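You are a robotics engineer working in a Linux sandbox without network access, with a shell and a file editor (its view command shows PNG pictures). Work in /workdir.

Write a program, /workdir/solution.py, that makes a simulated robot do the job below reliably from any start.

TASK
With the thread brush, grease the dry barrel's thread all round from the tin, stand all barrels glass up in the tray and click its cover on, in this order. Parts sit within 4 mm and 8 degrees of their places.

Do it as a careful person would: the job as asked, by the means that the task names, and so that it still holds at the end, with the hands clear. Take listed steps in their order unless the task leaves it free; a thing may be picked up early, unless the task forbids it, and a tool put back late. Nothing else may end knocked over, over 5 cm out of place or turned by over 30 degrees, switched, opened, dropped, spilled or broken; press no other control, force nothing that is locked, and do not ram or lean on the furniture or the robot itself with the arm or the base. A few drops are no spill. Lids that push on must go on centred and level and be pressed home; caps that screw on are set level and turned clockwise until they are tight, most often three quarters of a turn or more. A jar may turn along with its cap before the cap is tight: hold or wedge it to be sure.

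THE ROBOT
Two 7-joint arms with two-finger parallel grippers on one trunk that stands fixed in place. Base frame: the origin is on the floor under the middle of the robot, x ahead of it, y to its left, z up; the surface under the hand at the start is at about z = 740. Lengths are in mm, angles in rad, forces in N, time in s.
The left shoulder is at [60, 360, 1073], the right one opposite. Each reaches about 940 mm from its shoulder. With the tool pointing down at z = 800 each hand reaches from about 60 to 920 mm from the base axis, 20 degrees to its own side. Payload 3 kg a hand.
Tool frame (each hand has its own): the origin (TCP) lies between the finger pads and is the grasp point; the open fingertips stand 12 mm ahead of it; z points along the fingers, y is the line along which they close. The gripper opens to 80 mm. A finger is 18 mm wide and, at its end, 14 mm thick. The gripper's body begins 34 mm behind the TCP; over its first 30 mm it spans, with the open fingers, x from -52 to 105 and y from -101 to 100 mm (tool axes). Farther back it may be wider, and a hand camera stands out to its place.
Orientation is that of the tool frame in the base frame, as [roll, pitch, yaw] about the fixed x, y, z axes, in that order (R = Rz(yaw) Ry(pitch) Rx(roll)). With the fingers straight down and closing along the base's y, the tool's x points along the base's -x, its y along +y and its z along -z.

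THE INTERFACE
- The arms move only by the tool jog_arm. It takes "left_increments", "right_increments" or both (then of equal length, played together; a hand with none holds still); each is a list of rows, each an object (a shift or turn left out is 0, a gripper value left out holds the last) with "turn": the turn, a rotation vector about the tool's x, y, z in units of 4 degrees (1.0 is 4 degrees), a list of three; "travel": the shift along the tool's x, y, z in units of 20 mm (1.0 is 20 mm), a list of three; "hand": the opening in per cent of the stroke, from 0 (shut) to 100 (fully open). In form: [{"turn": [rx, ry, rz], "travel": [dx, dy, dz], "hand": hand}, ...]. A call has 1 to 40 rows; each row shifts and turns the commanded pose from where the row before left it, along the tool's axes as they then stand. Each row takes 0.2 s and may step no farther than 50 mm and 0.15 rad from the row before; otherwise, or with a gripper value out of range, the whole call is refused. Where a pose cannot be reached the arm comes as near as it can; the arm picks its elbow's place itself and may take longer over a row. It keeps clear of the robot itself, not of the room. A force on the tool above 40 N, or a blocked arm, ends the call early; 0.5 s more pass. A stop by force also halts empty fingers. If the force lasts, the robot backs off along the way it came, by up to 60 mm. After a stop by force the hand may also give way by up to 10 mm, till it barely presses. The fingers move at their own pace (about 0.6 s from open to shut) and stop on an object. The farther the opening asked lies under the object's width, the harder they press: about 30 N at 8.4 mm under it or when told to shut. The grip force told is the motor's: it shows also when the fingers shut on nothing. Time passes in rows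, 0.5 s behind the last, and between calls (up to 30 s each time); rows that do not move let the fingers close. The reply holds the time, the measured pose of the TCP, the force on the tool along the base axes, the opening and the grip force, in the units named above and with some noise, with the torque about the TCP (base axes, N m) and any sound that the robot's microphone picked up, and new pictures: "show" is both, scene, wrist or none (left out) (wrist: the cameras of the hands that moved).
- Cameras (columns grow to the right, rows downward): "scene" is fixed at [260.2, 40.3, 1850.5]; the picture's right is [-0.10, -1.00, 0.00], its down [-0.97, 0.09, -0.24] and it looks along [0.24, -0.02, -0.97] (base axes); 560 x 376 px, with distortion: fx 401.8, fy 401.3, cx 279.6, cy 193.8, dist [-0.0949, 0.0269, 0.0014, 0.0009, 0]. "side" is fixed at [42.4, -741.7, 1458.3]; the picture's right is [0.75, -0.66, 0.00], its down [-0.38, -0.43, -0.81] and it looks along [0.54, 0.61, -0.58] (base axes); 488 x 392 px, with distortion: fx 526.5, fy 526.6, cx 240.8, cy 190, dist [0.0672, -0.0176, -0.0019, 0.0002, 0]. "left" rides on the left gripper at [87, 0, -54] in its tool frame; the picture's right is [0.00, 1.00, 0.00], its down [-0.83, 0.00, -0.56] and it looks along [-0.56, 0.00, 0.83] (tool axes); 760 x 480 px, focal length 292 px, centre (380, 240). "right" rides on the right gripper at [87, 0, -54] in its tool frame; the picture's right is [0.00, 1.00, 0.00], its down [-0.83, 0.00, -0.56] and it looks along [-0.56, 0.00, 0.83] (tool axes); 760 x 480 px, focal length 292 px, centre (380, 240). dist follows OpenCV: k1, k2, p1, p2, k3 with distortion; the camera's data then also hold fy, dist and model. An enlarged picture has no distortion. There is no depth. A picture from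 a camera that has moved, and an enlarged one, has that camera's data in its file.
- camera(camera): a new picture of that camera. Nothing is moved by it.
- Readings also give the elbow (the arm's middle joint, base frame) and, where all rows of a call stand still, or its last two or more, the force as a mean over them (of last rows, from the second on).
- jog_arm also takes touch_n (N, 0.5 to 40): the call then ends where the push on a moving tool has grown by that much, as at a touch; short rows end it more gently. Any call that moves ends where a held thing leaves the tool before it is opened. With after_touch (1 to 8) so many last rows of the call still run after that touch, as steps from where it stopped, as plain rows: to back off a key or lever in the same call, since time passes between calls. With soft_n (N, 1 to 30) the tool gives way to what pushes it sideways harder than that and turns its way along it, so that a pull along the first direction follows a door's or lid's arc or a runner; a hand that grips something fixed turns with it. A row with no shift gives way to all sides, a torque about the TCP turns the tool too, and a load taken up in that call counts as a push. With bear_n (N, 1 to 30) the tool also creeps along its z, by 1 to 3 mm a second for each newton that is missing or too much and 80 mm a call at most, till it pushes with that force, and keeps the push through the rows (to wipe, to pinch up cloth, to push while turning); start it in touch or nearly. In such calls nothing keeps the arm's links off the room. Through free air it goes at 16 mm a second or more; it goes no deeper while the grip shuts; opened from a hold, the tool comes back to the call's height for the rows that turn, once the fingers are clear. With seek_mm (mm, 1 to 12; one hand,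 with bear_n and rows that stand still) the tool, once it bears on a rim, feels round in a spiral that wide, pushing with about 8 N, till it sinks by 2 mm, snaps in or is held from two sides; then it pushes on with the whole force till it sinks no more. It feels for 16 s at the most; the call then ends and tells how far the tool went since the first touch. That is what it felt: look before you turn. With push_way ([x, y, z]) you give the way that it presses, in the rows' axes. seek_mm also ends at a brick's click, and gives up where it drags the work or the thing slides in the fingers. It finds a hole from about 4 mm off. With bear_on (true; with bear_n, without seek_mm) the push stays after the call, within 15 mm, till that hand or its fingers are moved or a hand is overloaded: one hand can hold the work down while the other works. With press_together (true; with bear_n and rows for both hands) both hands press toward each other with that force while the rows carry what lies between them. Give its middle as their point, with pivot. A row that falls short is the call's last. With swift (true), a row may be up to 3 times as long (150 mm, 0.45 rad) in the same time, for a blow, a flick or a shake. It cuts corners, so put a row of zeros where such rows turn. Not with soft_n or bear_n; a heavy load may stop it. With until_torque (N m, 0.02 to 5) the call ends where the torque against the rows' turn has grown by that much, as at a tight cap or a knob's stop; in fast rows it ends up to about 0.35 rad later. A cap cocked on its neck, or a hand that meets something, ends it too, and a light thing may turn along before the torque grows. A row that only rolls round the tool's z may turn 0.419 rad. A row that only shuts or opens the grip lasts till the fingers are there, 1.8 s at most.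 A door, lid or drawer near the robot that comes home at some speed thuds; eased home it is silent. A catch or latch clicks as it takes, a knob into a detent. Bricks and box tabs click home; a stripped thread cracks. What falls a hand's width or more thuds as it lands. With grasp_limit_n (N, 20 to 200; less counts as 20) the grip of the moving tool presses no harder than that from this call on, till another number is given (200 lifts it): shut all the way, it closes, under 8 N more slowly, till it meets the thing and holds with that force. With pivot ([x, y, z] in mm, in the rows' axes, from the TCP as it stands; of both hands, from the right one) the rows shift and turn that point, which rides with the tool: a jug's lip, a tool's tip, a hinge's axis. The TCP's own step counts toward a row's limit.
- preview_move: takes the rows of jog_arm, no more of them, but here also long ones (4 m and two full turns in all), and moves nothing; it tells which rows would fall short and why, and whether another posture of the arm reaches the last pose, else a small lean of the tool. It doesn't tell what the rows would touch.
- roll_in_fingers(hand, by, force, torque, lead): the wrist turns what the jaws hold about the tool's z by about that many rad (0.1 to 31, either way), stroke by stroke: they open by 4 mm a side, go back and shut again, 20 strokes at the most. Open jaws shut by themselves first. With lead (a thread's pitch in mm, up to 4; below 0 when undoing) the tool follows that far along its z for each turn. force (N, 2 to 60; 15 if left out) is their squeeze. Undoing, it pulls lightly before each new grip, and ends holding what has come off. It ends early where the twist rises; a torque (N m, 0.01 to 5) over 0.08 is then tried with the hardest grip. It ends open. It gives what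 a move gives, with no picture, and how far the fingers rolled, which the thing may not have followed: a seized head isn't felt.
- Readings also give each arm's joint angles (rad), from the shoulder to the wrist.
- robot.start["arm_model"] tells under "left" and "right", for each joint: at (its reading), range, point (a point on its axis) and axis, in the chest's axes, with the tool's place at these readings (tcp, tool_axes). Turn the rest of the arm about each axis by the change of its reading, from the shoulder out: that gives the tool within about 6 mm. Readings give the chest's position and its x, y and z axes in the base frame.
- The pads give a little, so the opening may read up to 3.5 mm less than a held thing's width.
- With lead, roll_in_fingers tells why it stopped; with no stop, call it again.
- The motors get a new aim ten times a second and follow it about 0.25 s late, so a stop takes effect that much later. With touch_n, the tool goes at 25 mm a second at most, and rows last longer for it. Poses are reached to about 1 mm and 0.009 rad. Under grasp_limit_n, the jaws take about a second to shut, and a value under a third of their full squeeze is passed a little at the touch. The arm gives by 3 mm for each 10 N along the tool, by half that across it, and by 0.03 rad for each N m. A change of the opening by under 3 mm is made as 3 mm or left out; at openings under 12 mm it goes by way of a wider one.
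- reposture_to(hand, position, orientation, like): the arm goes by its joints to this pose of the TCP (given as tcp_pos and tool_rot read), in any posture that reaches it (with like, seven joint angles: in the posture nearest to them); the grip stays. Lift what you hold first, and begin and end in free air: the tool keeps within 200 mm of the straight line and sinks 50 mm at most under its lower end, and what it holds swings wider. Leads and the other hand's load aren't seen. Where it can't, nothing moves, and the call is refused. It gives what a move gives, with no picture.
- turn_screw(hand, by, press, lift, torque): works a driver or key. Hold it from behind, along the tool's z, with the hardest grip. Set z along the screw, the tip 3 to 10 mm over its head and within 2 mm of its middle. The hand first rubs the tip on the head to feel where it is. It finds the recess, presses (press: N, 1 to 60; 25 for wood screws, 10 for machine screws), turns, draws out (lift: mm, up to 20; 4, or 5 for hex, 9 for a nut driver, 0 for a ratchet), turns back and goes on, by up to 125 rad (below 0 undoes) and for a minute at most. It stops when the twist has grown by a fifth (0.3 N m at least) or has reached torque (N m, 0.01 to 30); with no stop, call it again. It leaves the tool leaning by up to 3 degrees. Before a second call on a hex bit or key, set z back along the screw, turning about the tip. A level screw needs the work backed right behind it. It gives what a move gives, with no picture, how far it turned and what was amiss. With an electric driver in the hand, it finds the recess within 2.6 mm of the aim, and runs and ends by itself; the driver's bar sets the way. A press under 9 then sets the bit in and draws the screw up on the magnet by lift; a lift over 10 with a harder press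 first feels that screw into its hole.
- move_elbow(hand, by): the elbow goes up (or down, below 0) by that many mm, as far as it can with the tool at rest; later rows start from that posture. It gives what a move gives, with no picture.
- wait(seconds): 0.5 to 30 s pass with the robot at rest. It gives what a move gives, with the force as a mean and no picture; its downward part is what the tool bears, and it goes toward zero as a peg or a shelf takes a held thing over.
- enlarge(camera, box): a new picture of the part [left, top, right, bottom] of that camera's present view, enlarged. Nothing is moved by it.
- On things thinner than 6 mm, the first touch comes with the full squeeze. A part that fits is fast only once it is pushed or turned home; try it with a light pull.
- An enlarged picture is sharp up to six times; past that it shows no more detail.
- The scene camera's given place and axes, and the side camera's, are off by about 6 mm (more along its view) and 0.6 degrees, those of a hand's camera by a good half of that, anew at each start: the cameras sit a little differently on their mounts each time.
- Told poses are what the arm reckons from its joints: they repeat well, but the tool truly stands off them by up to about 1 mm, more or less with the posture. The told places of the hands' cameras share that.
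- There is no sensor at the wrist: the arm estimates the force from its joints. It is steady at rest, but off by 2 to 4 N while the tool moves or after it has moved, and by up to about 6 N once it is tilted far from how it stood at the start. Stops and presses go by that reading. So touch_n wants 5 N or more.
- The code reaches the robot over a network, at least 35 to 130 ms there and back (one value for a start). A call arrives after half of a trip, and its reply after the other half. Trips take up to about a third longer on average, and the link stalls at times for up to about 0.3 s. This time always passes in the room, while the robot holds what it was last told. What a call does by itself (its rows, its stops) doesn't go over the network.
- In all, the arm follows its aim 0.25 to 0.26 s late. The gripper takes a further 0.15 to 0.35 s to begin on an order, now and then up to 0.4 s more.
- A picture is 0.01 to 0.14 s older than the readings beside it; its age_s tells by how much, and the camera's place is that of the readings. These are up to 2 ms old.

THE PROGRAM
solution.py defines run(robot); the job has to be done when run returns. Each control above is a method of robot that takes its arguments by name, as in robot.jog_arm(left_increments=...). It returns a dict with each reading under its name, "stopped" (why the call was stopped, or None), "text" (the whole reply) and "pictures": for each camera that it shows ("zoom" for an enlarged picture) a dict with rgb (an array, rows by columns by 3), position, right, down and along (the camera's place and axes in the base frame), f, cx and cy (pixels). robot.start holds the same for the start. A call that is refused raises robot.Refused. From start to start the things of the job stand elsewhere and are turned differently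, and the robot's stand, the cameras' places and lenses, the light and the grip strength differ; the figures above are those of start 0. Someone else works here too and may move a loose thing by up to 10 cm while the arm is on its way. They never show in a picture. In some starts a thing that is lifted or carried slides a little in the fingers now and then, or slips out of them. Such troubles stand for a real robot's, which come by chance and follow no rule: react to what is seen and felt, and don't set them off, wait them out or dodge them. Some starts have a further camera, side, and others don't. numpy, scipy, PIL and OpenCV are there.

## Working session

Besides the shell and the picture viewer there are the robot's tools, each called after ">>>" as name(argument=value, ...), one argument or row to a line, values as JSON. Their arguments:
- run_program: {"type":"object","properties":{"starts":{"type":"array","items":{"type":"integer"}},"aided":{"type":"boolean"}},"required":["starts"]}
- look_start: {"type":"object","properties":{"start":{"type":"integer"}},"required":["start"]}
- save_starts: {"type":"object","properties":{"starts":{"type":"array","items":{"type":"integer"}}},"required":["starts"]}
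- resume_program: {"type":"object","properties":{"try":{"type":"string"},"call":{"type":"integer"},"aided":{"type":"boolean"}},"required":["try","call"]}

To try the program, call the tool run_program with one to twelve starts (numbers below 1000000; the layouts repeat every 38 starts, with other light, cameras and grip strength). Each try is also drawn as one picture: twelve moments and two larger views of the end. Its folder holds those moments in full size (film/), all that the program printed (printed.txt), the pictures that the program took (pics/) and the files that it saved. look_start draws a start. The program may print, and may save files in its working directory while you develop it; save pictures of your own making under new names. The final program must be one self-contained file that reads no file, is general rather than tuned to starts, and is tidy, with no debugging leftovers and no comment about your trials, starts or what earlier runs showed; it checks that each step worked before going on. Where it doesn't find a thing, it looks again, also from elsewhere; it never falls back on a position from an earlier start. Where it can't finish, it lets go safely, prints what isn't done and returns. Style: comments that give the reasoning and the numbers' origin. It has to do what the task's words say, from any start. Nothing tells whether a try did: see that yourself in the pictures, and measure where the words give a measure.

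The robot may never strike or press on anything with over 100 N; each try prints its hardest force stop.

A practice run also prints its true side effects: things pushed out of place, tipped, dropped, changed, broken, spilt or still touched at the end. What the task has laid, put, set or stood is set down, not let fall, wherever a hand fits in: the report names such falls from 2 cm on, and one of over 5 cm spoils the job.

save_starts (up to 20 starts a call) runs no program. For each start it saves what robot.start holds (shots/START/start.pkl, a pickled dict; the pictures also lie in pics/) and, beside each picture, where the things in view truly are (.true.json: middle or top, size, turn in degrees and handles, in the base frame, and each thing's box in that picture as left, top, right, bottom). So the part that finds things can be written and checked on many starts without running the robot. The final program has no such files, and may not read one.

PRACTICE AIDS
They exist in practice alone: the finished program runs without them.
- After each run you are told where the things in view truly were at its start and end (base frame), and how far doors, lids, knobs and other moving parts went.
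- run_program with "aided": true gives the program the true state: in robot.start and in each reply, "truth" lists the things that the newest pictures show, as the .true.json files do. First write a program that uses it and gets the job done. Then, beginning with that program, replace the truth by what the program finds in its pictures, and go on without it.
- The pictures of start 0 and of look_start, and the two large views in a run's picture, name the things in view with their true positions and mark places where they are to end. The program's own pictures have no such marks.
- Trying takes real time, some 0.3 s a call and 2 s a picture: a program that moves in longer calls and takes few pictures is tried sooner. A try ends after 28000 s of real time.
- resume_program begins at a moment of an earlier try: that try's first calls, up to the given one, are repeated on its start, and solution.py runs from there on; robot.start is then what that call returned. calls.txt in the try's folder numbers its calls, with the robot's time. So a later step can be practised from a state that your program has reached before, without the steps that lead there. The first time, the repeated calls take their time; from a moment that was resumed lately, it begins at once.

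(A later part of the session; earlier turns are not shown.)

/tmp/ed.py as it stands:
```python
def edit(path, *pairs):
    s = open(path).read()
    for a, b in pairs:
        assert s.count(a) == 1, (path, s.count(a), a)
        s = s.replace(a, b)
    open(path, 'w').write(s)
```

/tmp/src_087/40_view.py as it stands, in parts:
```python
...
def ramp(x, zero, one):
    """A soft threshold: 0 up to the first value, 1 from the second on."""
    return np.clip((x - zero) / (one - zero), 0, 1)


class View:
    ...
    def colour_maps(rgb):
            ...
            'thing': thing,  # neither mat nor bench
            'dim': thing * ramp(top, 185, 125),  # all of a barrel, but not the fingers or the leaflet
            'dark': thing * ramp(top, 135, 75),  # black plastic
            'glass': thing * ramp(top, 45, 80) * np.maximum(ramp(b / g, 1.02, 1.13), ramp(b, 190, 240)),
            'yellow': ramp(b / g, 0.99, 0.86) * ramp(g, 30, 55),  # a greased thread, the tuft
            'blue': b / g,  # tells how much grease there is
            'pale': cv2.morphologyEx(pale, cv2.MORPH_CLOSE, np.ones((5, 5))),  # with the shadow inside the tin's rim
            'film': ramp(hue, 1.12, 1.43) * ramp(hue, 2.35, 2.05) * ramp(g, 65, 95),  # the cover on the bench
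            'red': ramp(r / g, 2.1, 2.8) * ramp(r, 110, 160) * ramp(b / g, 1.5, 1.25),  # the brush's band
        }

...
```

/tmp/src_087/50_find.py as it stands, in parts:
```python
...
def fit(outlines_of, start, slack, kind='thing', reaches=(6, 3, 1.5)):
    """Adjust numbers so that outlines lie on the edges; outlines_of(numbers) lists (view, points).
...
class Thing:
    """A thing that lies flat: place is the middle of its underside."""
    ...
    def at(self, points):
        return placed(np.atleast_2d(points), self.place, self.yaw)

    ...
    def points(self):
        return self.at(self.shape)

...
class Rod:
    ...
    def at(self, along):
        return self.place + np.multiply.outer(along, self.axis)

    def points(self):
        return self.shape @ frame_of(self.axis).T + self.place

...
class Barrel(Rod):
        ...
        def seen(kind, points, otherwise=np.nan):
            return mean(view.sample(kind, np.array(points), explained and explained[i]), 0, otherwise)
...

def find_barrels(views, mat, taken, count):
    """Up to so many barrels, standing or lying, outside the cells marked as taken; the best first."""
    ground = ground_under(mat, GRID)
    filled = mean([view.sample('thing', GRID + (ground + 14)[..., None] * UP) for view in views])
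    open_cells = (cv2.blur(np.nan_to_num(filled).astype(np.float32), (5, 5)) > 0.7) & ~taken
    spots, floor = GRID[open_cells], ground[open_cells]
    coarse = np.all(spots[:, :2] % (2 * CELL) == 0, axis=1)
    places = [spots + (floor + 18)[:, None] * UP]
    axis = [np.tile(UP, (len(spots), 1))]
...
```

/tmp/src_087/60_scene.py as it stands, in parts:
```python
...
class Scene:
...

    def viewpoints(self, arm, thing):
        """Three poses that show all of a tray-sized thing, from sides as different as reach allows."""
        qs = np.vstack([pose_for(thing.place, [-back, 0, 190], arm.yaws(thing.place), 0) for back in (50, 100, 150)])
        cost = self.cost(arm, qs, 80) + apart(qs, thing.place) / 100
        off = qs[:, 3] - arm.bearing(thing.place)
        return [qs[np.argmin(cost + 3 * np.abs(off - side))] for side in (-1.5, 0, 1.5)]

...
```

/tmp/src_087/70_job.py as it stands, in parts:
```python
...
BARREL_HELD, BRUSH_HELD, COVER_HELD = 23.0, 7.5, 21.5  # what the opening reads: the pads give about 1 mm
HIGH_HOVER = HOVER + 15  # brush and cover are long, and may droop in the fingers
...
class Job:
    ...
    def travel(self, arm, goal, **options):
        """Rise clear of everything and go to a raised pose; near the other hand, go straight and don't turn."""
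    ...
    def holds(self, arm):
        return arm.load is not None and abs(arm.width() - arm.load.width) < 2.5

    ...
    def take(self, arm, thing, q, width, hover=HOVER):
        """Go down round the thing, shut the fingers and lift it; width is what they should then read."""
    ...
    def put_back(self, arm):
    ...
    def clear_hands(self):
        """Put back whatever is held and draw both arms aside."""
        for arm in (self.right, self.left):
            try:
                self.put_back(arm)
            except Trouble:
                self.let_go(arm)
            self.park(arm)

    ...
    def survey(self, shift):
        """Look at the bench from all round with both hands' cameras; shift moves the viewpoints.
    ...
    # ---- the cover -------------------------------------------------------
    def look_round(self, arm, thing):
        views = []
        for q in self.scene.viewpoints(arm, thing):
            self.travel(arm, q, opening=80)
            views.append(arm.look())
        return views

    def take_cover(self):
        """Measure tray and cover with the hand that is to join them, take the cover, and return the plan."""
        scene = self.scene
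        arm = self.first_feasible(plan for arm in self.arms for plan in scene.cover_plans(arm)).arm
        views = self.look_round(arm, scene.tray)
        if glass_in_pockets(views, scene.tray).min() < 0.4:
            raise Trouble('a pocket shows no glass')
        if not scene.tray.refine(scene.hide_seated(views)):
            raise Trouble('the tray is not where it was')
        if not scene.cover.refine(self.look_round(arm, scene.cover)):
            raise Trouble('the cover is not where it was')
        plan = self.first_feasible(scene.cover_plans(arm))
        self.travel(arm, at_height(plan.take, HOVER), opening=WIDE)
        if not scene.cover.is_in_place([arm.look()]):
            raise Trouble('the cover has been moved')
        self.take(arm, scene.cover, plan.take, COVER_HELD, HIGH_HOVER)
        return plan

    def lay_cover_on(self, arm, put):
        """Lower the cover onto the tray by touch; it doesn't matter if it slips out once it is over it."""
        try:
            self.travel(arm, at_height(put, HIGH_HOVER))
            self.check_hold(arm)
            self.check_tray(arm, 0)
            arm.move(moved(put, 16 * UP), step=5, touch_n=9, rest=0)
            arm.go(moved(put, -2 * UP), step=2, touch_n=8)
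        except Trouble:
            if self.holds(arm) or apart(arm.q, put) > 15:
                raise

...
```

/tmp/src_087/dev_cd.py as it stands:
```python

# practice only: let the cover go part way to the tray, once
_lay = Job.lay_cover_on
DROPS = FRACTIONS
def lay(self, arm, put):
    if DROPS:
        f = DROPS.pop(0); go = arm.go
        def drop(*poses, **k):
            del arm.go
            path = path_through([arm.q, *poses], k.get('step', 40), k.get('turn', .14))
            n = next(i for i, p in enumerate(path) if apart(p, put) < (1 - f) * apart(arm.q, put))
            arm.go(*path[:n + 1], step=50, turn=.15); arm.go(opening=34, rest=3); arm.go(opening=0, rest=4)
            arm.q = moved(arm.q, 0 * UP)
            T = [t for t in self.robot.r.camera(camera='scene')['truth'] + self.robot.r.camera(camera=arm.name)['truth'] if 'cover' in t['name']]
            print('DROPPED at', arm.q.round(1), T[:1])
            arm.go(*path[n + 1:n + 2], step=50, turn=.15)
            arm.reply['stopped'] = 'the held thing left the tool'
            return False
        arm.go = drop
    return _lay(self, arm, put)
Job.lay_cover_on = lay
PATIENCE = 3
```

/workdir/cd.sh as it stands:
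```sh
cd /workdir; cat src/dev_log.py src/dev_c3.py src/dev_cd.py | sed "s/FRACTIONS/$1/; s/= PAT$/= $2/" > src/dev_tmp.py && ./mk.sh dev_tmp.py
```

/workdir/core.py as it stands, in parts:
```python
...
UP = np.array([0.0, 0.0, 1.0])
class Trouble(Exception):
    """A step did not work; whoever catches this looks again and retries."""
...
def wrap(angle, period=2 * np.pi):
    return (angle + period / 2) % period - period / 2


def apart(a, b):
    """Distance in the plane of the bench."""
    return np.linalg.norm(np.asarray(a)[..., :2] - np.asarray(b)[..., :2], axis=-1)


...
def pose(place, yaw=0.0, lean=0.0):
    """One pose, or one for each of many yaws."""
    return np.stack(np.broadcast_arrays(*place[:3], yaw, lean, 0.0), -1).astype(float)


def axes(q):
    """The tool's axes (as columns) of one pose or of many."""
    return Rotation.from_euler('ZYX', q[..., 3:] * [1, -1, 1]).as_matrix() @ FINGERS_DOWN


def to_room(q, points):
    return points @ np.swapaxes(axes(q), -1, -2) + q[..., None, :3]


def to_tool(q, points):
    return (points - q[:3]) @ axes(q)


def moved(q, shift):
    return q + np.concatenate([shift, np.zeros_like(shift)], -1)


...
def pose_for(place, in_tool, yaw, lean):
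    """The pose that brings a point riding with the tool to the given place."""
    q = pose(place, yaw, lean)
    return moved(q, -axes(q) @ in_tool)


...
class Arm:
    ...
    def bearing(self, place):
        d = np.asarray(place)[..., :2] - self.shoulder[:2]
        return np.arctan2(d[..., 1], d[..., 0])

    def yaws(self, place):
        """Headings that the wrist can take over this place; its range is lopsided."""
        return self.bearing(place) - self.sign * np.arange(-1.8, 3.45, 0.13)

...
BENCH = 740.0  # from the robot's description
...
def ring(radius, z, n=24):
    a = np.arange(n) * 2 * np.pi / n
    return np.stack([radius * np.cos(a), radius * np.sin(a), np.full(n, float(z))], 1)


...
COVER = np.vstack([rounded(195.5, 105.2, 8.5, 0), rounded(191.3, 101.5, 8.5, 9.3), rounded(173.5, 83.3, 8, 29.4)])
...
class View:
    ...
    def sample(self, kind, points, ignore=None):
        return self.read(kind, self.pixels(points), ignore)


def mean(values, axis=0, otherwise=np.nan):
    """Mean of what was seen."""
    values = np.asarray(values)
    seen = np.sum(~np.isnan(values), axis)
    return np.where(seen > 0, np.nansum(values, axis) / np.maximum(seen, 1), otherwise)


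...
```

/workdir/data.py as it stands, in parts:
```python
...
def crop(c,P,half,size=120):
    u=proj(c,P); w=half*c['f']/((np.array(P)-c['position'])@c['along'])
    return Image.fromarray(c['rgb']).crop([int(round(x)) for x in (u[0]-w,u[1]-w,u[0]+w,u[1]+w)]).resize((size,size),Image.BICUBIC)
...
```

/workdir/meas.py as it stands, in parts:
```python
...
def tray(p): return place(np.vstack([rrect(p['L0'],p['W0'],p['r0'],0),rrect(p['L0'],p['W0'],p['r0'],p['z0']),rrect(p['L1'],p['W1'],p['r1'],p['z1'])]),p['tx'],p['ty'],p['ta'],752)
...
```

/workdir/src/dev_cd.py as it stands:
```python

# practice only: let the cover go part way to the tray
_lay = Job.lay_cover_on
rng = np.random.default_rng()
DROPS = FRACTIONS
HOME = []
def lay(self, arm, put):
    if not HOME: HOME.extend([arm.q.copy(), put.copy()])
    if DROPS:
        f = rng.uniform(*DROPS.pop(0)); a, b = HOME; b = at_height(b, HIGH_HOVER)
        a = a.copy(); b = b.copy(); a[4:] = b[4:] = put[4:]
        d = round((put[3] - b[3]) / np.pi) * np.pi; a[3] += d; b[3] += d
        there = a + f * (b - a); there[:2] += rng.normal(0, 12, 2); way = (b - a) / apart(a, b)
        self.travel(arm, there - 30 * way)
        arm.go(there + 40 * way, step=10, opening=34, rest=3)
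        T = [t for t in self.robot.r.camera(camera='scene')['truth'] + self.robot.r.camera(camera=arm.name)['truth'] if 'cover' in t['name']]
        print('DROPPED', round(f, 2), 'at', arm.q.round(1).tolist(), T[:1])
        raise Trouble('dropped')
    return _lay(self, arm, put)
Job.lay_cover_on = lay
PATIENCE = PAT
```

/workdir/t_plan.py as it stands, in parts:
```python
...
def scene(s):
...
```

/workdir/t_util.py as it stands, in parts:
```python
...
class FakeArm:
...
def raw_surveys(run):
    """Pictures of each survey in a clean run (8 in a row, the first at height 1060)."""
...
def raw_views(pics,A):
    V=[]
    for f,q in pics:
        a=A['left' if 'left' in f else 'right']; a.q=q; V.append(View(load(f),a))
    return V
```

>>> resume_program(
  try="087_start250",
  call=294,
  aided=true,
)

```text
start 250: the program ran to its end; ended at 688 s after 67 calls; force stops 0; side effects: none; picture: runs/090_start250/film.png
truly, at the start (base frame, mm): thread brush middle [470.0, -145.0, 774.0], turned 90.0 degrees; dry barrel middle [690.0, -243.0, 770.0], turned -109.0 degrees; small blister tray middle [641.0, -73.0, 763.0], turned -93.0 degrees; finished barrel middle [439.0, -79.0, 770.0], turned 83.0 degrees; finished barrel middle [556.0, -116.0, 770.0], turned -172.0 degrees; finished barrel middle [508.0, -73.0, 770.0], turned 80.0 degrees; finished barrel middle [715.0, 207.0, 770.0], turned -89.0 degrees; finished barrel middle [586.0, 217.0, 770.0], turned 47.0 degrees; finished barrel middle [667.0, 211.0, 770.0], turned -15.0 degrees; finished barrel middle [539.0, -18.0, 770.0], turned 66.0 degrees; small clear cover middle [625.0, -385.0, 762.0], turned 3.0 degrees; grease tin middle [609.0, -241.0, 762.0], turned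 -80.0 degrees; lot hole plate middle [625.0, 115.0, 754.0], turned -94.0 degrees
truly, at the end (base frame, mm): thread brush middle [471.0, -142.0, 774.0], turned 90.0 degrees; dry barrel middle [669.0, -6.0, 774.0], turned -72.0 degrees; small blister tray middle [641.0, -73.0, 763.0], turned -93.0 degrees; finished barrel middle [665.0, -50.0, 774.0], turned 31.0 degrees; finished barrel middle [660.0, -140.0, 774.0], turned -127.0 degrees; finished barrel middle [623.0, -3.0, 774.0], turned 39.0 degrees; finished barrel middle [616.0, -139.0, 774.0], turned -96.0 degrees; finished barrel middle [620.0, -49.0, 774.0], turned 48.0 degrees; finished barrel middle [618.0, -94.0, 774.0], turned -25.0 degrees; finished barrel middle [663.0, -96.0, 774.0], turned 67.0 degrees; small clear cover middle [647.0, -129.0, 804.0], turned 71.0 degrees; grease tin middle [609.0, -241.0, 762.0], turned -80.0 degrees
```

>>> resume_program(
  try="087_start256",
  call=290,
  aided=true,
)

```text
start 256: the program ran to its end; ended at 695 s after 68 calls; force stops 0; side effects: none; picture: runs/091_start256/film.png
truly, at the start (base frame, mm): thread brush middle [570.0, -195.0, 774.0], turned 90.0 degrees; dry barrel middle [755.0, -302.0, 770.0], turned -122.0 degrees; small blister tray middle [740.0, -145.0, 763.0], turned -90.0 degrees; finished barrel middle [541.0, 19.0, 770.0], turned -147.0 degrees; finished barrel middle [825.0, 171.0, 770.0], turned 143.0 degrees; finished barrel middle [646.0, -223.0, 770.0], turned -100.0 degrees; finished barrel middle [618.0, -130.0, 770.0], turned 148.0 degrees; finished barrel middle [833.0, -206.0, 770.0], turned -48.0 degrees; finished barrel middle [623.0, 167.0, 770.0], turned -11.0 degrees; finished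 barrel middle [838.0, -119.0, 770.0], turned -19.0 degrees; small clear cover middle [799.0, -493.0, 762.0], turned -39.0 degrees; grease tin middle [648.0, -293.0, 762.0], turned -84.0 degrees; lot hole plate middle [725.0, 65.0, 754.0], turned -94.0 degrees
truly, at the end (base frame, mm): thread brush middle [570.0, -196.0, 774.0], turned 90.0 degrees; dry barrel middle [718.0, -78.0, 774.0], turned -96.0 degrees; small blister tray middle [740.0, -145.0, 763.0], turned -90.0 degrees; finished barrel middle [764.0, -78.0, 774.0], turned 174.0 degrees; finished barrel middle [717.0, -124.0, 774.0], turned 144.0 degrees; finished barrel middle [764.0, -214.0, 774.0], turned -92.0 degrees; finished barrel middle [764.0, -124.0, 774.0], turned 166.0 degrees; finished barrel middle [718.0, -214.0, 774.0], turned -113.0 degrees; finished barrel middle [764.0, -166.0, 774.0], turned -24.0 degrees; finished barrel middle [719.0, -169.0, 774.0], turned 11.0 degrees; small clear cover middle [780.0, -249.0, 792.0], turned 46.0 degrees; grease tin middle [648.0, -293.0, 762.0], turned -84.0 degrees
```

```bash
cd /workdir && for r in 089_start247 090_start250 091_start256; do grep -v "unwind\|^plan" runs/$r/out.txt | cut -c1-260; done
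cat > t40.py <<'EOF'
from t_util import *
import sys
runs=sys.argv[1:]
W=Image.new('RGB',(3*500,len(runs)*300))
for r,run in enumerate(runs):
    S=raw_surveys('runs/'+run)[-1]
    for c,k in enumerate((4,5,6)):
        W.paste(Image.open(S[k][0]).crop((130,0,630,300)),(c*500,r*300))
W.save('view/a.png')
EOF
python3 t40.py 088_start235 089_start247 090_start250 091_start256
```

```text
DROPPED 0.57 at [690.8, -246.1, 857.3, 0.7, -0.1, 0.0] [{'name': 'small clear cover', 'centre': [690.0, -301.0, 784.0], 'size': [195.0, 105.0, 45.0], 'yaw': -127.0, 'tilt': 11, 'foot_top_z': [752.0, 817.0]}]
Starting over from a fresh look: dropped
Starting over from a fresh look: the cover is not where it was
Not done: clicking the cover on
DROPPED 0.87 at [644.9, -69.8, 857.3, 1.5, -0.1, 0.0] [{'name': 'small clear cover', 'centre': [647.0, -129.0, 804.0], 'size': [195.0, 105.0, 45.0], 'yaw': 71.0, 'tilt': 8, 'foot_top_z': [768.0, 840.0]}]
Starting over from a fresh look: dropped
Starting over from a fresh look: the tray is not to be seen
Not done: clicking the cover on
DROPPED 0.73 at [765.9, -198.0, 857.0, 1.2, -0.1, -0.0] [{'name': 'small clear cover', 'centre': [778.0, -252.0, 792.0], 'size': [195.0, 105.0, 45.0], 'yaw': 47.0, 'tilt': 21, 'foot_top_z': [752.0, 832.0]}]
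Starting over from a fresh look: dropped
Starting over from a fresh look: 1 of the barrels not seen on the bench or in a pocket
Not done: standing all barrels in the tray, clicking the cover on
```

View /workdir/view/a.png

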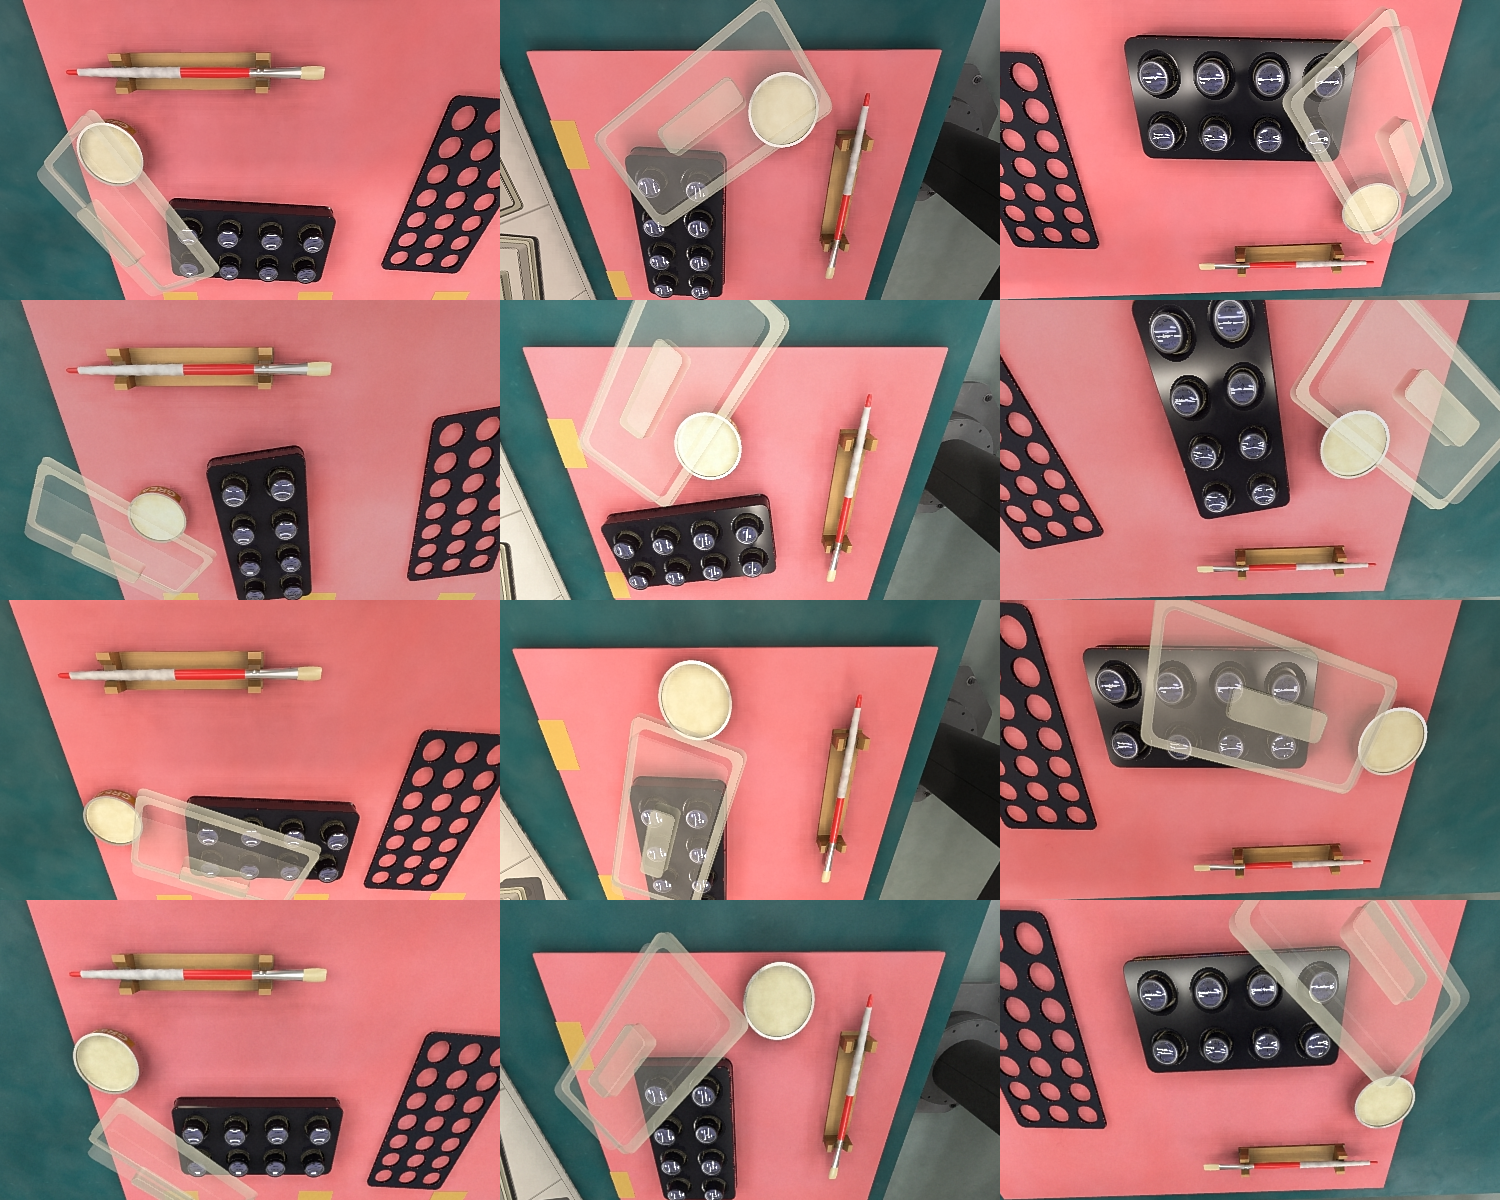

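```bash
cd /workdir && cat /tmp/ed.py; cat data.py | head -40; python3 - <<'EOF'
import sys; sys.path.insert(0,'/tmp')
from ed import edit
edit('/workdir/src/40_view.py',
("""            'red': ramp(""","""            'veil': (g - 0.5 * np.abs(r - g)) / 100,  # 0.85 on mat and bench; the cover adds 0.3 or more anywhere
            'red': ramp("""))
EOF
./mk.sh
cat > t41.py <<'EOF'
from t_util import *
import sys
runs=sys.argv[1:]
W=Image.new('RGB',(3*500,len(runs)*300))
for r,run in enumerate(runs):
    A={h:FakeArm(h) for h in('left','right')}
    V=raw_views(raw_surveys('runs/'+run)[-1],A)
    for c,k in enumerate((4,5,6)):
        m=V[k].maps['veil']
        W.paste(Image.fromarray((np.clip(m/1.8,0,1)*255).astype(np.uint8)).crop((130,0,630,300)),(c*500,r*300))
W.save('view/a.png')
EOF
python3 t41.py 088_start235 089_start247 090_start250
```

```text
def edit(path, *pairs):
    s = open(path).read()
    for a, b in pairs:
        assert s.count(a) == 1, (path, s.count(a), a)
        s = s.replace(a, b)
    open(path, 'w').write(s)
import json,glob,numpy as np
from PIL import Image
np.set_printoptions(suppress=True,precision=2,linewidth=170)
def load(f):
    d=json.load(open(f.replace('.png','.json'))); d['rgb']=np.array(Image.open(f).convert('RGB')); d['file']=f; return d
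def runs(): return sorted(glob.glob('runs/017_start*')+glob.glob('runs/018_start*'))
def shots(run):
    L=json.load(open(run+'/log.json')); fs=[f for f in sorted(glob.glob(run+'/pics/*.png')) if '/000_' not in f]
    out=[]
    for l in L['log']:
        for f in fs:
            if np.allclose(json.load(open(f.replace('.png','.json')))['position'],l['pos'],atol=.06): fs.remove(f); d=load(f); d.update(l); out.append(d); break
    return out,L['things']
def proj(c,P):
    d=np.array(P,float)-c['position']; z=d@c['along']
    return np.stack([c['cx']+c['f']*(d@c['right'])/z, c['cy']+c['f']*(d@c['down'])/z],-1)
def crop(c,P,half,size=120):
    u=proj(c,P); w=half*c['f']/((np.array(P)-c['position'])@c['along'])
    return Image.fromarray(c['rgb']).crop([int(round(x)) for x in (u[0]-w,u[1]-w,u[0]+w,u[1]+w)]).resize((size,size),Image.BICUBIC)
def grid(ims,cols,out='view/a.png'):
    w,h=ims[0].size; S=Image.new('RGB',(w*cols,h*((len(ims)+cols-1)//cols)))
    for i,im in enumerate(ims): S.paste(im,((i%cols)*w,(i//cols)*h))
    S.save(out)
```

View /workdir/view/a.png

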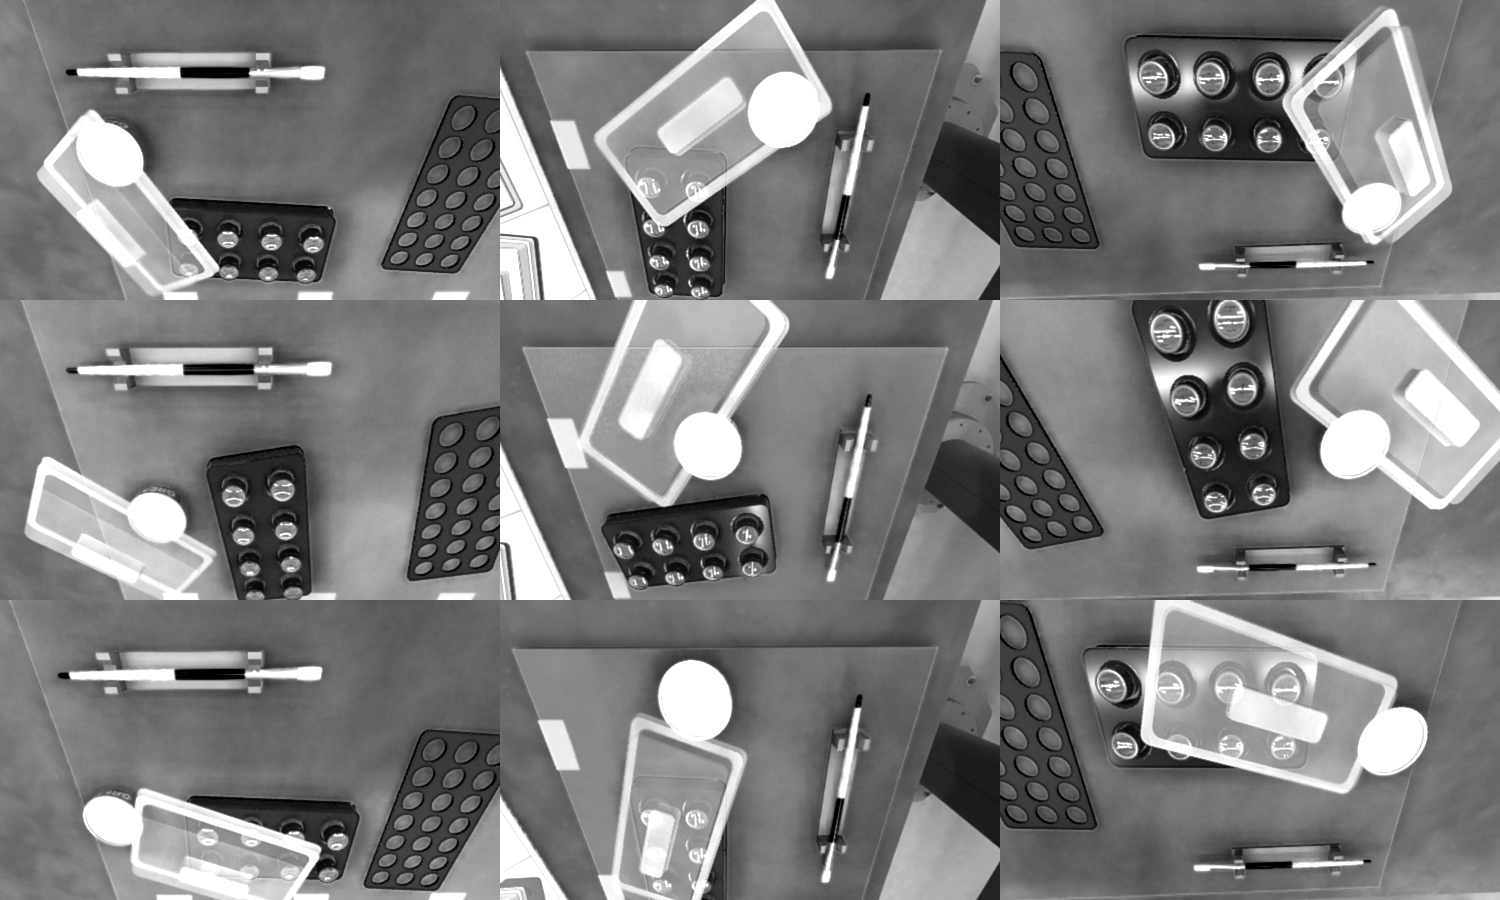

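```bash
cd /workdir && python3 - <<'EOF'
import sys; sys.path.insert(0,'/tmp')
from ed import edit
edit('/workdir/src/50_find.py',
("""def find_barrels(views, mat, taken, count):""",
'''def find_fallen_cover(views, cover, grip, near):
    """The pose that holds the cover, however it has come to rest, as the grip did before; None if it is not seen.

    Its wall is brighter than what lies just outside it. Poses are drawn at random round the one given, which allows
    for the hand's run-on and for a tilt of 25 degrees, and then ever more closely round the best so far."""
    edge = ring(1, 0, 36) / np.abs(ring(1, 0, 36)).max(1, keepdims=True)
    half = COVER.max(0)
    wall, outside = (to_tool(grip, cover.at(edge * (half + out) + 10 * UP)) for out in (-5, 7))
    outline, spread = to_tool(grip, cover.points()), np.array([100, 100, 35, 0.45, 0.45, 0.45])
    random = np.random.default_rng(0)
    qs = near + spread * random.uniform(-1, 1, (20000, 6))
    for scatter in (0.2, 0.14, 0.1, 0.07, 0.05, 0):
        steps = np.hstack([view.sample('veil', to_room(qs, wall)) - view.sample('veil', to_room(qs, outside))
                           for view in views])
        best = qs[np.argsort(-np.nansum(steps.clip(-0.3, 0.3), 1))[:100]]
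        qs = np.repeat(best, 40, 0) + scatter * spread * random.normal(size=(4000, 6))
    q, confirmed = fit(lambda q: [(view, to_room(q, outline)) for view in views], best[:10].mean(0), spread / 4,
                       'veil', (10, 5, 3, 1.5))
    return q, confirmed, best


def find_barrels(views, mat, taken, count):'''))
EOF
./mk.sh
cat > t42.py <<'EOF'
from t_util import *
import sys,re,ast
from PIL import ImageDraw
cases={'086_start235':(580,-300,778,-170,18),'087_start253':(559,-343,769,14,5),'088_start235':(605,-233,793,-147,20),'089_start247':(690,-301,784,-127,11),'090_start250':(647,-129,804,71,8),'091_start256':(780,-249,792,46,21)}
rng=np.random.default_rng(1); ims=[]
for run,(x,y,z,yaw,tilt) in cases.items():
    A={h:FakeArm(h) for h in('left','right')}
    V=raw_views(raw_surveys('runs/'+run)[-1],A)[4:7]
    cover=Thing(COVER,(600,-450,BENCH),0.3,'film'); grip=pose((600,-450,785),0.3,-0.2)
    for k in range(4):
        a=rng.uniform(0,6.3); near=pose((x+70*np.cos(a),y+70*np.sin(a),812),np.radians(yaw)+rng.uniform(-.3,.3),-0.2)
        t=time.time(); q,c,best=find_fallen_cover(V,cover,grip,near)
        P=to_room(q,to_tool(grip,cover.at([[0,0,22.5],[1,0,22.5],[0,0,23.5]])))
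        print(run,round(time.time()-t,1),'conf %.2f'%c,(P[0]-[x,y,z]).round(1),'yaw %.1f'%wrap(np.degrees(np.arctan2(*(P[1]-P[0])[1::-1]))-yaw,180),'tilt %.1f/%d'%(np.degrees(np.arccos((P[2]-P[0])[2])),tilt),'rough',(best[:10].mean(0)-q).round(2))
EOF
python3 t42.py
```

```text
086_start235 1.2 conf 0.38 [-5.7  0.6 -1.1] yaw -0.3 tilt 17.7/18 rough [3.93 8.38 1.63 0.01 0.07 0.17]
086_start235 1.2 conf 0.38 [-5.7  0.6 -1.1] yaw -0.3 tilt 17.7/18 rough [3.58 7.69 1.44 0.01 0.06 0.17]
086_start235 1.1 conf 0.38 [-5.7  0.7 -1.1] yaw -0.3 tilt 17.7/18 rough [4.36 7.68 0.31 0.   0.07 0.18]
086_start235 1.1 conf 0.38 [-5.7  0.6 -1.1] yaw -0.3 tilt 17.7/18 rough [4.49 8.92 1.76 0.   0.07 0.18]
087_start253 1.1 conf 0.87 [-2.2  2.2  4.8] yaw 0.3 tilt 4.9/5 rough [ 1.36  7.71 -0.44 -0.03 -0.02 -0.1 ]
087_start253 1.0 conf 0.87 [-2.2  2.2  4.8] yaw 0.3 tilt 4.9/5 rough [ 1.73  7.15 -1.25 -0.03 -0.03 -0.09]
087_start253 1.0 conf 0.87 [-2.2  2.2  4.8] yaw 0.3 tilt 4.9/5 rough [ 0.58  8.96  2.31 -0.04 -0.03 -0.13]
087_start253 1.0 conf 0.87 [-2.2  2.2  4.8] yaw 0.3 tilt 4.9/5 rough [ 1.13  9.27  1.9  -0.04 -0.04 -0.13]
088_start235 1.2 conf 0.56 [-3.   0.4 -3. ] yaw 0.3 tilt 20.1/20 rough [-2.6   8.18  0.52  0.03  0.02  0.2 ]
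088_start235 1.2 conf 0.55 [-3.   0.4 -3. ] yaw 0.3 tilt 20.1/20 rough [ 0.57  7.36 -1.26  0.02  0.05  0.15]
088_start235 1.1 conf 0.55 [-3.   0.4 -3. ] yaw 0.3 tilt 20.1/20 rough [-0.26  9.08  1.72  0.02  0.07  0.18]
088_start235 1.2 conf 0.56 [-3.   0.4 -3. ] yaw 0.3 tilt 20.1/20 rough [1.26 8.88 2.26 0.02 0.07 0.17]
089_start247 1.1 conf 0.49 [-0.7  2.6  0.2] yaw 1.8 tilt 9.3/11 rough [-4.63  2.96  2.47  0.06  0.02  0.12]
089_start247 1.1 conf 0.47 [-4.8 -1.9  1.4] yaw 0.9 tilt 10.3/11 rough [-1.02  7.61  2.21  0.06 -0.    0.15]
089_start247 1.1 conf 0.47 [-4.8 -1.9  1.4] yaw 0.9 tilt 10.3/11 rough [-2.62  7.66  1.77  0.08 -0.02  0.17]
089_start247 1.1 conf 0.49 [-0.7  2.6  0.2] yaw 1.8 tilt 9.3/11 rough [-3.68  5.62  3.15  0.05  0.05  0.15]
090_start250 1.1 conf 0.52 [-1.2  2.   4. ] yaw 0.3 tilt 6.0/8 rough [-3.71 -1.12 -2.57 -0.02  0.   -0.08]
090_start250 1.0 conf 0.52 [-1.2  2.   4. ] yaw 0.4 tilt 6.0/8 rough [-4.87 -0.24 -3.54 -0.02  0.   -0.12]
090_start250 1.1 conf 0.55 [1.1 0.4 1.2] yaw 0.5 tilt 9.3/8 rough [-6.22  0.9  -0.33 -0.04 -0.01 -0.14]
090_start250 1.1 conf 0.55 [1.1 0.4 1.2] yaw 0.5 tilt 9.3/8 rough [-8.42  0.19  1.04 -0.05 -0.   -0.17]
091_start256 1.1 conf 0.45 [-7.7  1.2  3. ] yaw -0.0 tilt 19.0/21 rough [-1.7   4.13  2.08 -0.06 -0.01 -0.18]
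091_start256 1.1 conf 0.44 [-7.6  1.3  3. ] yaw -0.0 tilt 19.0/21 rough [-2.11  4.8   3.01 -0.03 -0.01 -0.18]
091_start256 1.0 conf 0.44 [-7.6  1.3  3. ] yaw -0.0 tilt 19.0/21 rough [-1.4   5.76  3.09 -0.04 -0.02 -0.17]
091_start256 1.1 conf 0.44 [-7.6  1.2  3. ] yaw -0.0 tilt 19.0/21 rough [-1.69  2.69  1.71 -0.03  0.   -0.15]
```

```bash
cd /workdir && python3 - <<'EOF'
import sys; sys.path.insert(0,'/tmp')
from ed import edit
edit('/workdir/src/50_find.py',
("""                       'veil', (10, 5, 3, 1.5))
    return q, confirmed, best
""","""                       'veil', (15, 10, 5, 3, 1.5))
    return q if confirmed > 0.3 else None
"""))
edit('/workdir/src/60_scene.py',
('''    def viewpoints(self, arm, thing):
        """Three poses that show all of a tray-sized thing, from sides as different as reach allows."""
        qs = np.vstack([pose_for(thing.place, [-back, 0, 190], arm.yaws(thing.place), 0) for back in (50, 100, 150)])
        cost = self.cost(arm, qs, 80) + apart(qs, thing.place) / 100
        off = qs[:, 3] - arm.bearing(thing.place)
''','''    def viewpoints(self, arm, place):
        """Three poses that show all of a tray-sized thing, from sides as different as reach allows."""
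        qs = np.vstack([pose_for(place, [-back, 0, 190], arm.yaws(place), 0) for back in (50, 100, 150)])
        cost = self.cost(arm, qs, 80) + apart(qs, place) / 100
        off = qs[:, 3] - arm.bearing(place)
'''))
edit('/workdir/src/70_job.py',
('''    def look_round(self, arm, thing):
        views = []
        for q in self.scene.viewpoints(arm, thing):
''','''    def look_round(self, arm, place):
        views = []
        for q in self.scene.viewpoints(arm, place):
'''),
("self.look_round(arm, scene.tray)","self.look_round(arm, scene.tray.place)"),
("self.look_round(arm, scene.cover)","self.look_round(arm, scene.cover.place)"),
('''        for arm in (self.right, self.left):
            try:
                self.put_back(arm)
''','''        for arm in (self.right, self.left):
            self.return_cover(arm)
            try:
                self.put_back(arm)
'''),
('''    def lay_cover_on(self, arm, put):
''','''    def retake_cover(self, arm):
        """Find a cover that has slipped out near the hand, and take it just as it was held."""
        load, grip = arm.load, arm.load.back_to
        near = pose((*arm.q[:2], grip[2] + 25), arm.q[3], grip[4])  # halfway between the bench and the barrels' tops
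        q = find_fallen_cover(self.look_round(arm, near[:3] - 45 * UP), load.thing, grip, near)
        if q is None:
            arm.load = None
            raise Trouble('the cover is not near where it slipped')
        try:
            self.travel(arm, moved(q, -90 * axes(q)[:, 2]), opening=50)
            self.take(arm, load.thing, q, COVER_HELD, HIGH_HOVER + 30)  # higher, since one end may hang down
        finally:
            arm.load = load

    def return_cover(self, arm):
        """Put the cover back even if it has slipped out: leaning on tin or barrels, it would mislead the survey."""
        for _ in range(4):
            if arm.load and arm.load.thing is self.scene.cover and not self.cover_is_on:
                with suppress(Trouble):
                    if not self.holds(arm):
                        self.retake_cover(arm)
                    self.put_back(arm)

    def lay_cover_on(self, arm, put):
'''))
edit('/workdir/src/dev_cd.py',
("PATIENCE = PAT","""_ffc = find_fallen_cover
_fit = fit
def find_fallen_cover(views, cover, grip, near):
    global fit
    def spy(*a): r = _fit(*a); print('   fallen conf', round(r[1], 2), 'q', r[0].round(2).tolist(), 'rough-q', (a[1] - r[0]).round(2).tolist()); return r
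    fit = spy
    try: q = _ffc(views, cover, grip, near)
    finally: fit = _fit
    T = [t for t in views[-1].arm.robot.last['truth'] if 'cover' in t['name']]
    if q is not None and T:
        P = to_room(q, to_tool(grip, cover.at([[0, 0, 22.5], [1, 0, 22.5], [0, 0, 23.5]]))); t = T[0]
        print('   fallen err', (P[0] - t['centre']).round(1), 'yaw %.1f' % wrap(np.degrees(np.arctan2(*(P[1] - P[0])[1::-1])) - t['yaw'], 180), 'tilt %.1f/%d' % (np.degrees(np.arccos((P[2] - P[0])[2])), t['tilt']))
    return q
PATIENCE = PAT"""))
EOF
sh cd.sh "[(0.3,0.5),(0.5,0.65),(0.65,0.8),(0.8,0.95)]" 7
```

```text
(no output)
```

>>> resume_program(
  try="087_start256",
  call=290,
  aided=true,
)

```text
start 256: the program ran to its end; ended at 1214 s after 293 calls; force stops 0; side effects: none; picture: runs/092_start256/film.png
truly, at the start (base frame, mm): thread brush middle [570.0, -195.0, 774.0], turned 90.0 degrees; dry barrel middle [755.0, -302.0, 770.0], turned -122.0 degrees; small blister tray middle [740.0, -145.0, 763.0], turned -90.0 degrees; finished barrel middle [541.0, 19.0, 770.0], turned -147.0 degrees; finished barrel middle [825.0, 171.0, 770.0], turned 143.0 degrees; finished barrel middle [646.0, -223.0, 770.0], turned -100.0 degrees; finished barrel middle [618.0, -130.0, 770.0], turned 148.0 degrees; finished barrel middle [833.0, -206.0, 770.0], turned -48.0 degrees; finished barrel middle [623.0, 167.0, 770.0], turned -11.0 degrees; finished barrel middle [838.0, -119.0, 770.0], turned -19.0 degrees; small clear cover middle [799.0, -493.0, 762.0], turned -39.0 degrees; grease tin middle [648.0, -293.0, 762.0], turned -84.0 degrees; lot hole plate middle [725.0, 65.0, 754.0], turned -94.0 degrees
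truly, at the end (base frame, mm): thread brush middle [570.0, -196.0, 774.0], turned 90.0 degrees; dry barrel middle [718.0, -78.0, 774.0], turned -96.0 degrees; small blister tray middle [740.0, -145.0, 763.0], turned -90.0 degrees; finished barrel middle [764.0, -78.0, 774.0], turned 174.0 degrees; finished barrel middle [717.0, -124.0, 774.0], turned 144.0 degrees; finished barrel middle [764.0, -214.0, 774.0], turned -92.0 degrees; finished barrel middle [764.0, -123.0, 774.0], turned 167.0 degrees; finished barrel middle [716.0, -212.0, 774.0], turned -112.0 degrees; finished barrel middle [765.0, -168.0, 774.0], turned -24.0 degrees; finished barrel middle [719.0, -169.0, 774.0], turned 11.0 degrees; small clear cover middle [757.0, -244.0, 794.0], turned 56.0 degrees; grease tin middle [648.0, -293.0, 762.0], turned -84.0 degrees
```

```bash
cd /workdir && r=$(ls -d runs/* | tail -1); echo $r; grep -v "unwind\|^plan" $r/out.txt | cut -c1-230
```

```text
runs/092_start256
DROPPED 0.46 at [786.9, -291.8, 857.3, 0.6, -0.1, -0.0] [{'name': 'small clear cover', 'centre': [793.0, -349.0, 769.0], 'size': [195.0, 105.0, 45.0], 'yaw': 12.0, 'tilt': 7, 'foot_top_z': [740.0, 798.0]}]
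Starting over from a fresh look: dropped
   held 44 small cle [-105.5   -0.7  154.4] tilt 7
   held 46 small cle [-46.3 -57.3 153.9] tilt 7
   held 48 small cle [  9.6  -8.6 152.9] tilt 7
   fallen conf 0.97 q [793.78, -352.56, 791.2, 0.23, -0.09, 0.11] rough-q [-1.45, 4.45, -1.57, -0.02, 0.02, -0.12]
   fallen err [-0.1 -1.3  0.7] yaw 0.4 tilt 6.4/7
   lower 0.2 [0.3 3.1 4.8]
DROPPED 0.59 at [761.7, -266.2, 856.8, 0.9, -0.1, 0.0] [{'name': 'small clear cover', 'centre': [771.0, -322.0, 774.0], 'size': [195.0, 105.0, 45.0], 'yaw': 32.0, 'tilt': 0, 'foot_top_z': [752.0, 797.0]}]
Starting over from a fresh look: dropped
   held 102 small cle [-104.1   -0.4  149.4] tilt 0
   held 104 small cle [-48.2 -56.9 149. ] tilt 0
   held 106 small cle [  9.2  -8.6 149.4] tilt 0
   fallen conf 0.93 q [771.04, -322.81, 796.18, 0.55, -0.09, -0.0] rough-q [1.18, 1.63, 0.2, 0.01, -0.01, -0.04]
   fallen err [-0.2 -1.1  0.5] yaw -0.2 tilt 0.2/0
   lower 0.3 [3.2 1.8 5.8]
DROPPED 0.78 at [741.9, -183.1, 856.7, 1.3, -0.1, -0.0] [{'name': 'small clear cover', 'centre': [757.0, -244.0, 794.0], 'size': [195.0, 105.0, 45.0], 'yaw': 56.0, 'tilt': 24, 'foot_top_z': [752.0, 835.0]}]
Starting over from a fresh look: dropped
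   held 160 small cle [-110.5   -1.9  129.3] tilt 24
   held 162 small cle [-44.9 -62.5 129.3] tilt 24
   held 164 small cle [ 14.8  -7.5 129. ] tilt 24
   fallen conf 0.83 q [763.86, -249.84, 813.1, 1.02, -0.08, 0.41] rough-q [-4.04, 5.73, 7.48, -0.03, -0.05, -0.18]
   fallen err [-0.6 -1.4 -0.7] yaw 0.2 tilt 23.6/24
  # 165 clear_hands>return_cover>retake_cover>travel None ['right hand out of reach, approached as far as the arm can: row 10 (row 10: the arm is stretched; short by 8.0 mm and 0.07 rad)']
   held 167 small cle [-29.8 -28.  128.9] tilt 24
   held 169 small cle [-18.9  16.2 128.9] tilt 24
   held 171 small cle [-60.2  30.  129.1] tilt 24
   fallen conf 0.83 q [763.98, -249.12, 811.66, 1.02, -0.08, 0.42] rough-q [-2.81, 2.01, 5.32, -0.01, -0.02, -0.1]
   fallen err [-0.5 -0.6 -2.1] yaw 0.3 tilt 23.8/24
  # 172 clear_hands>return_cover>retake_cover>travel None ['right hand out of reach, approached as far as the arm can: row 9 (row 9: the arm is stretched; short by 10.0 mm and 0.087 rad)']
   held 174 small cle [-13.6 -33.8 129.1] tilt 24
   held 176 small cle [-14.7  33.2 129.1] tilt 24
   held 178 small cle [-76.8  36.7 128.9] tilt 24
   fallen conf 0.82 q [763.96, -249.0, 811.93, 1.02, -0.08, 0.42] rough-q [-0.07, 0.93, 5.7, 0.0, -0.03, -0.06]
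   fallen err [-0.5 -0.4 -1.9] yaw 0.2 tilt 23.8/24
  # 179 clear_hands>return_cover>retake_cover>travel None ['right hand out of reach, approached as far as the arm can: row 9 (row 9: the arm is stretched; short by 11.0 mm and 0.087 rad)']
   held 181 small cle [ -8.  -31.8 129.1] tilt 24
   held 183 small cle [-14.6  37.  129.8] tilt 24
   held 185 small cle [-81.7  38.4 128.8] tilt 24
   fallen conf 0.83 q [764.1, -249.05, 812.05, 1.02, -0.08, 0.42] rough-q [-0.4, 1.08, 4.56, 0.01, -0.02, -0.05]
   fallen err [-0.3 -0.5 -1.8] yaw 0.3 tilt 23.8/24
  # 186 clear_hands>return_cover>retake_cover>travel None ['right hand out of reach, approached as far as the arm can: row 9 (row 9: the arm is stretched; short by 10.0 mm and 0.07 rad)']
Starting over from a fresh look: 2 of the barrels not seen on the bench or in a pocket
Starting over from a fresh look: 2 of the barrels not seen on the bench or in a pocket
Starting over from a fresh look: 3 of the barrels not seen on the bench or in a pocket
Starting over from a fresh look: 2 of the barrels not seen on the bench or in a pocket
Starting over from a fresh look: 2 of the barrels not seen on the bench or in a pocket
Not done: standing all barrels in the tray, clicking the cover on
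```

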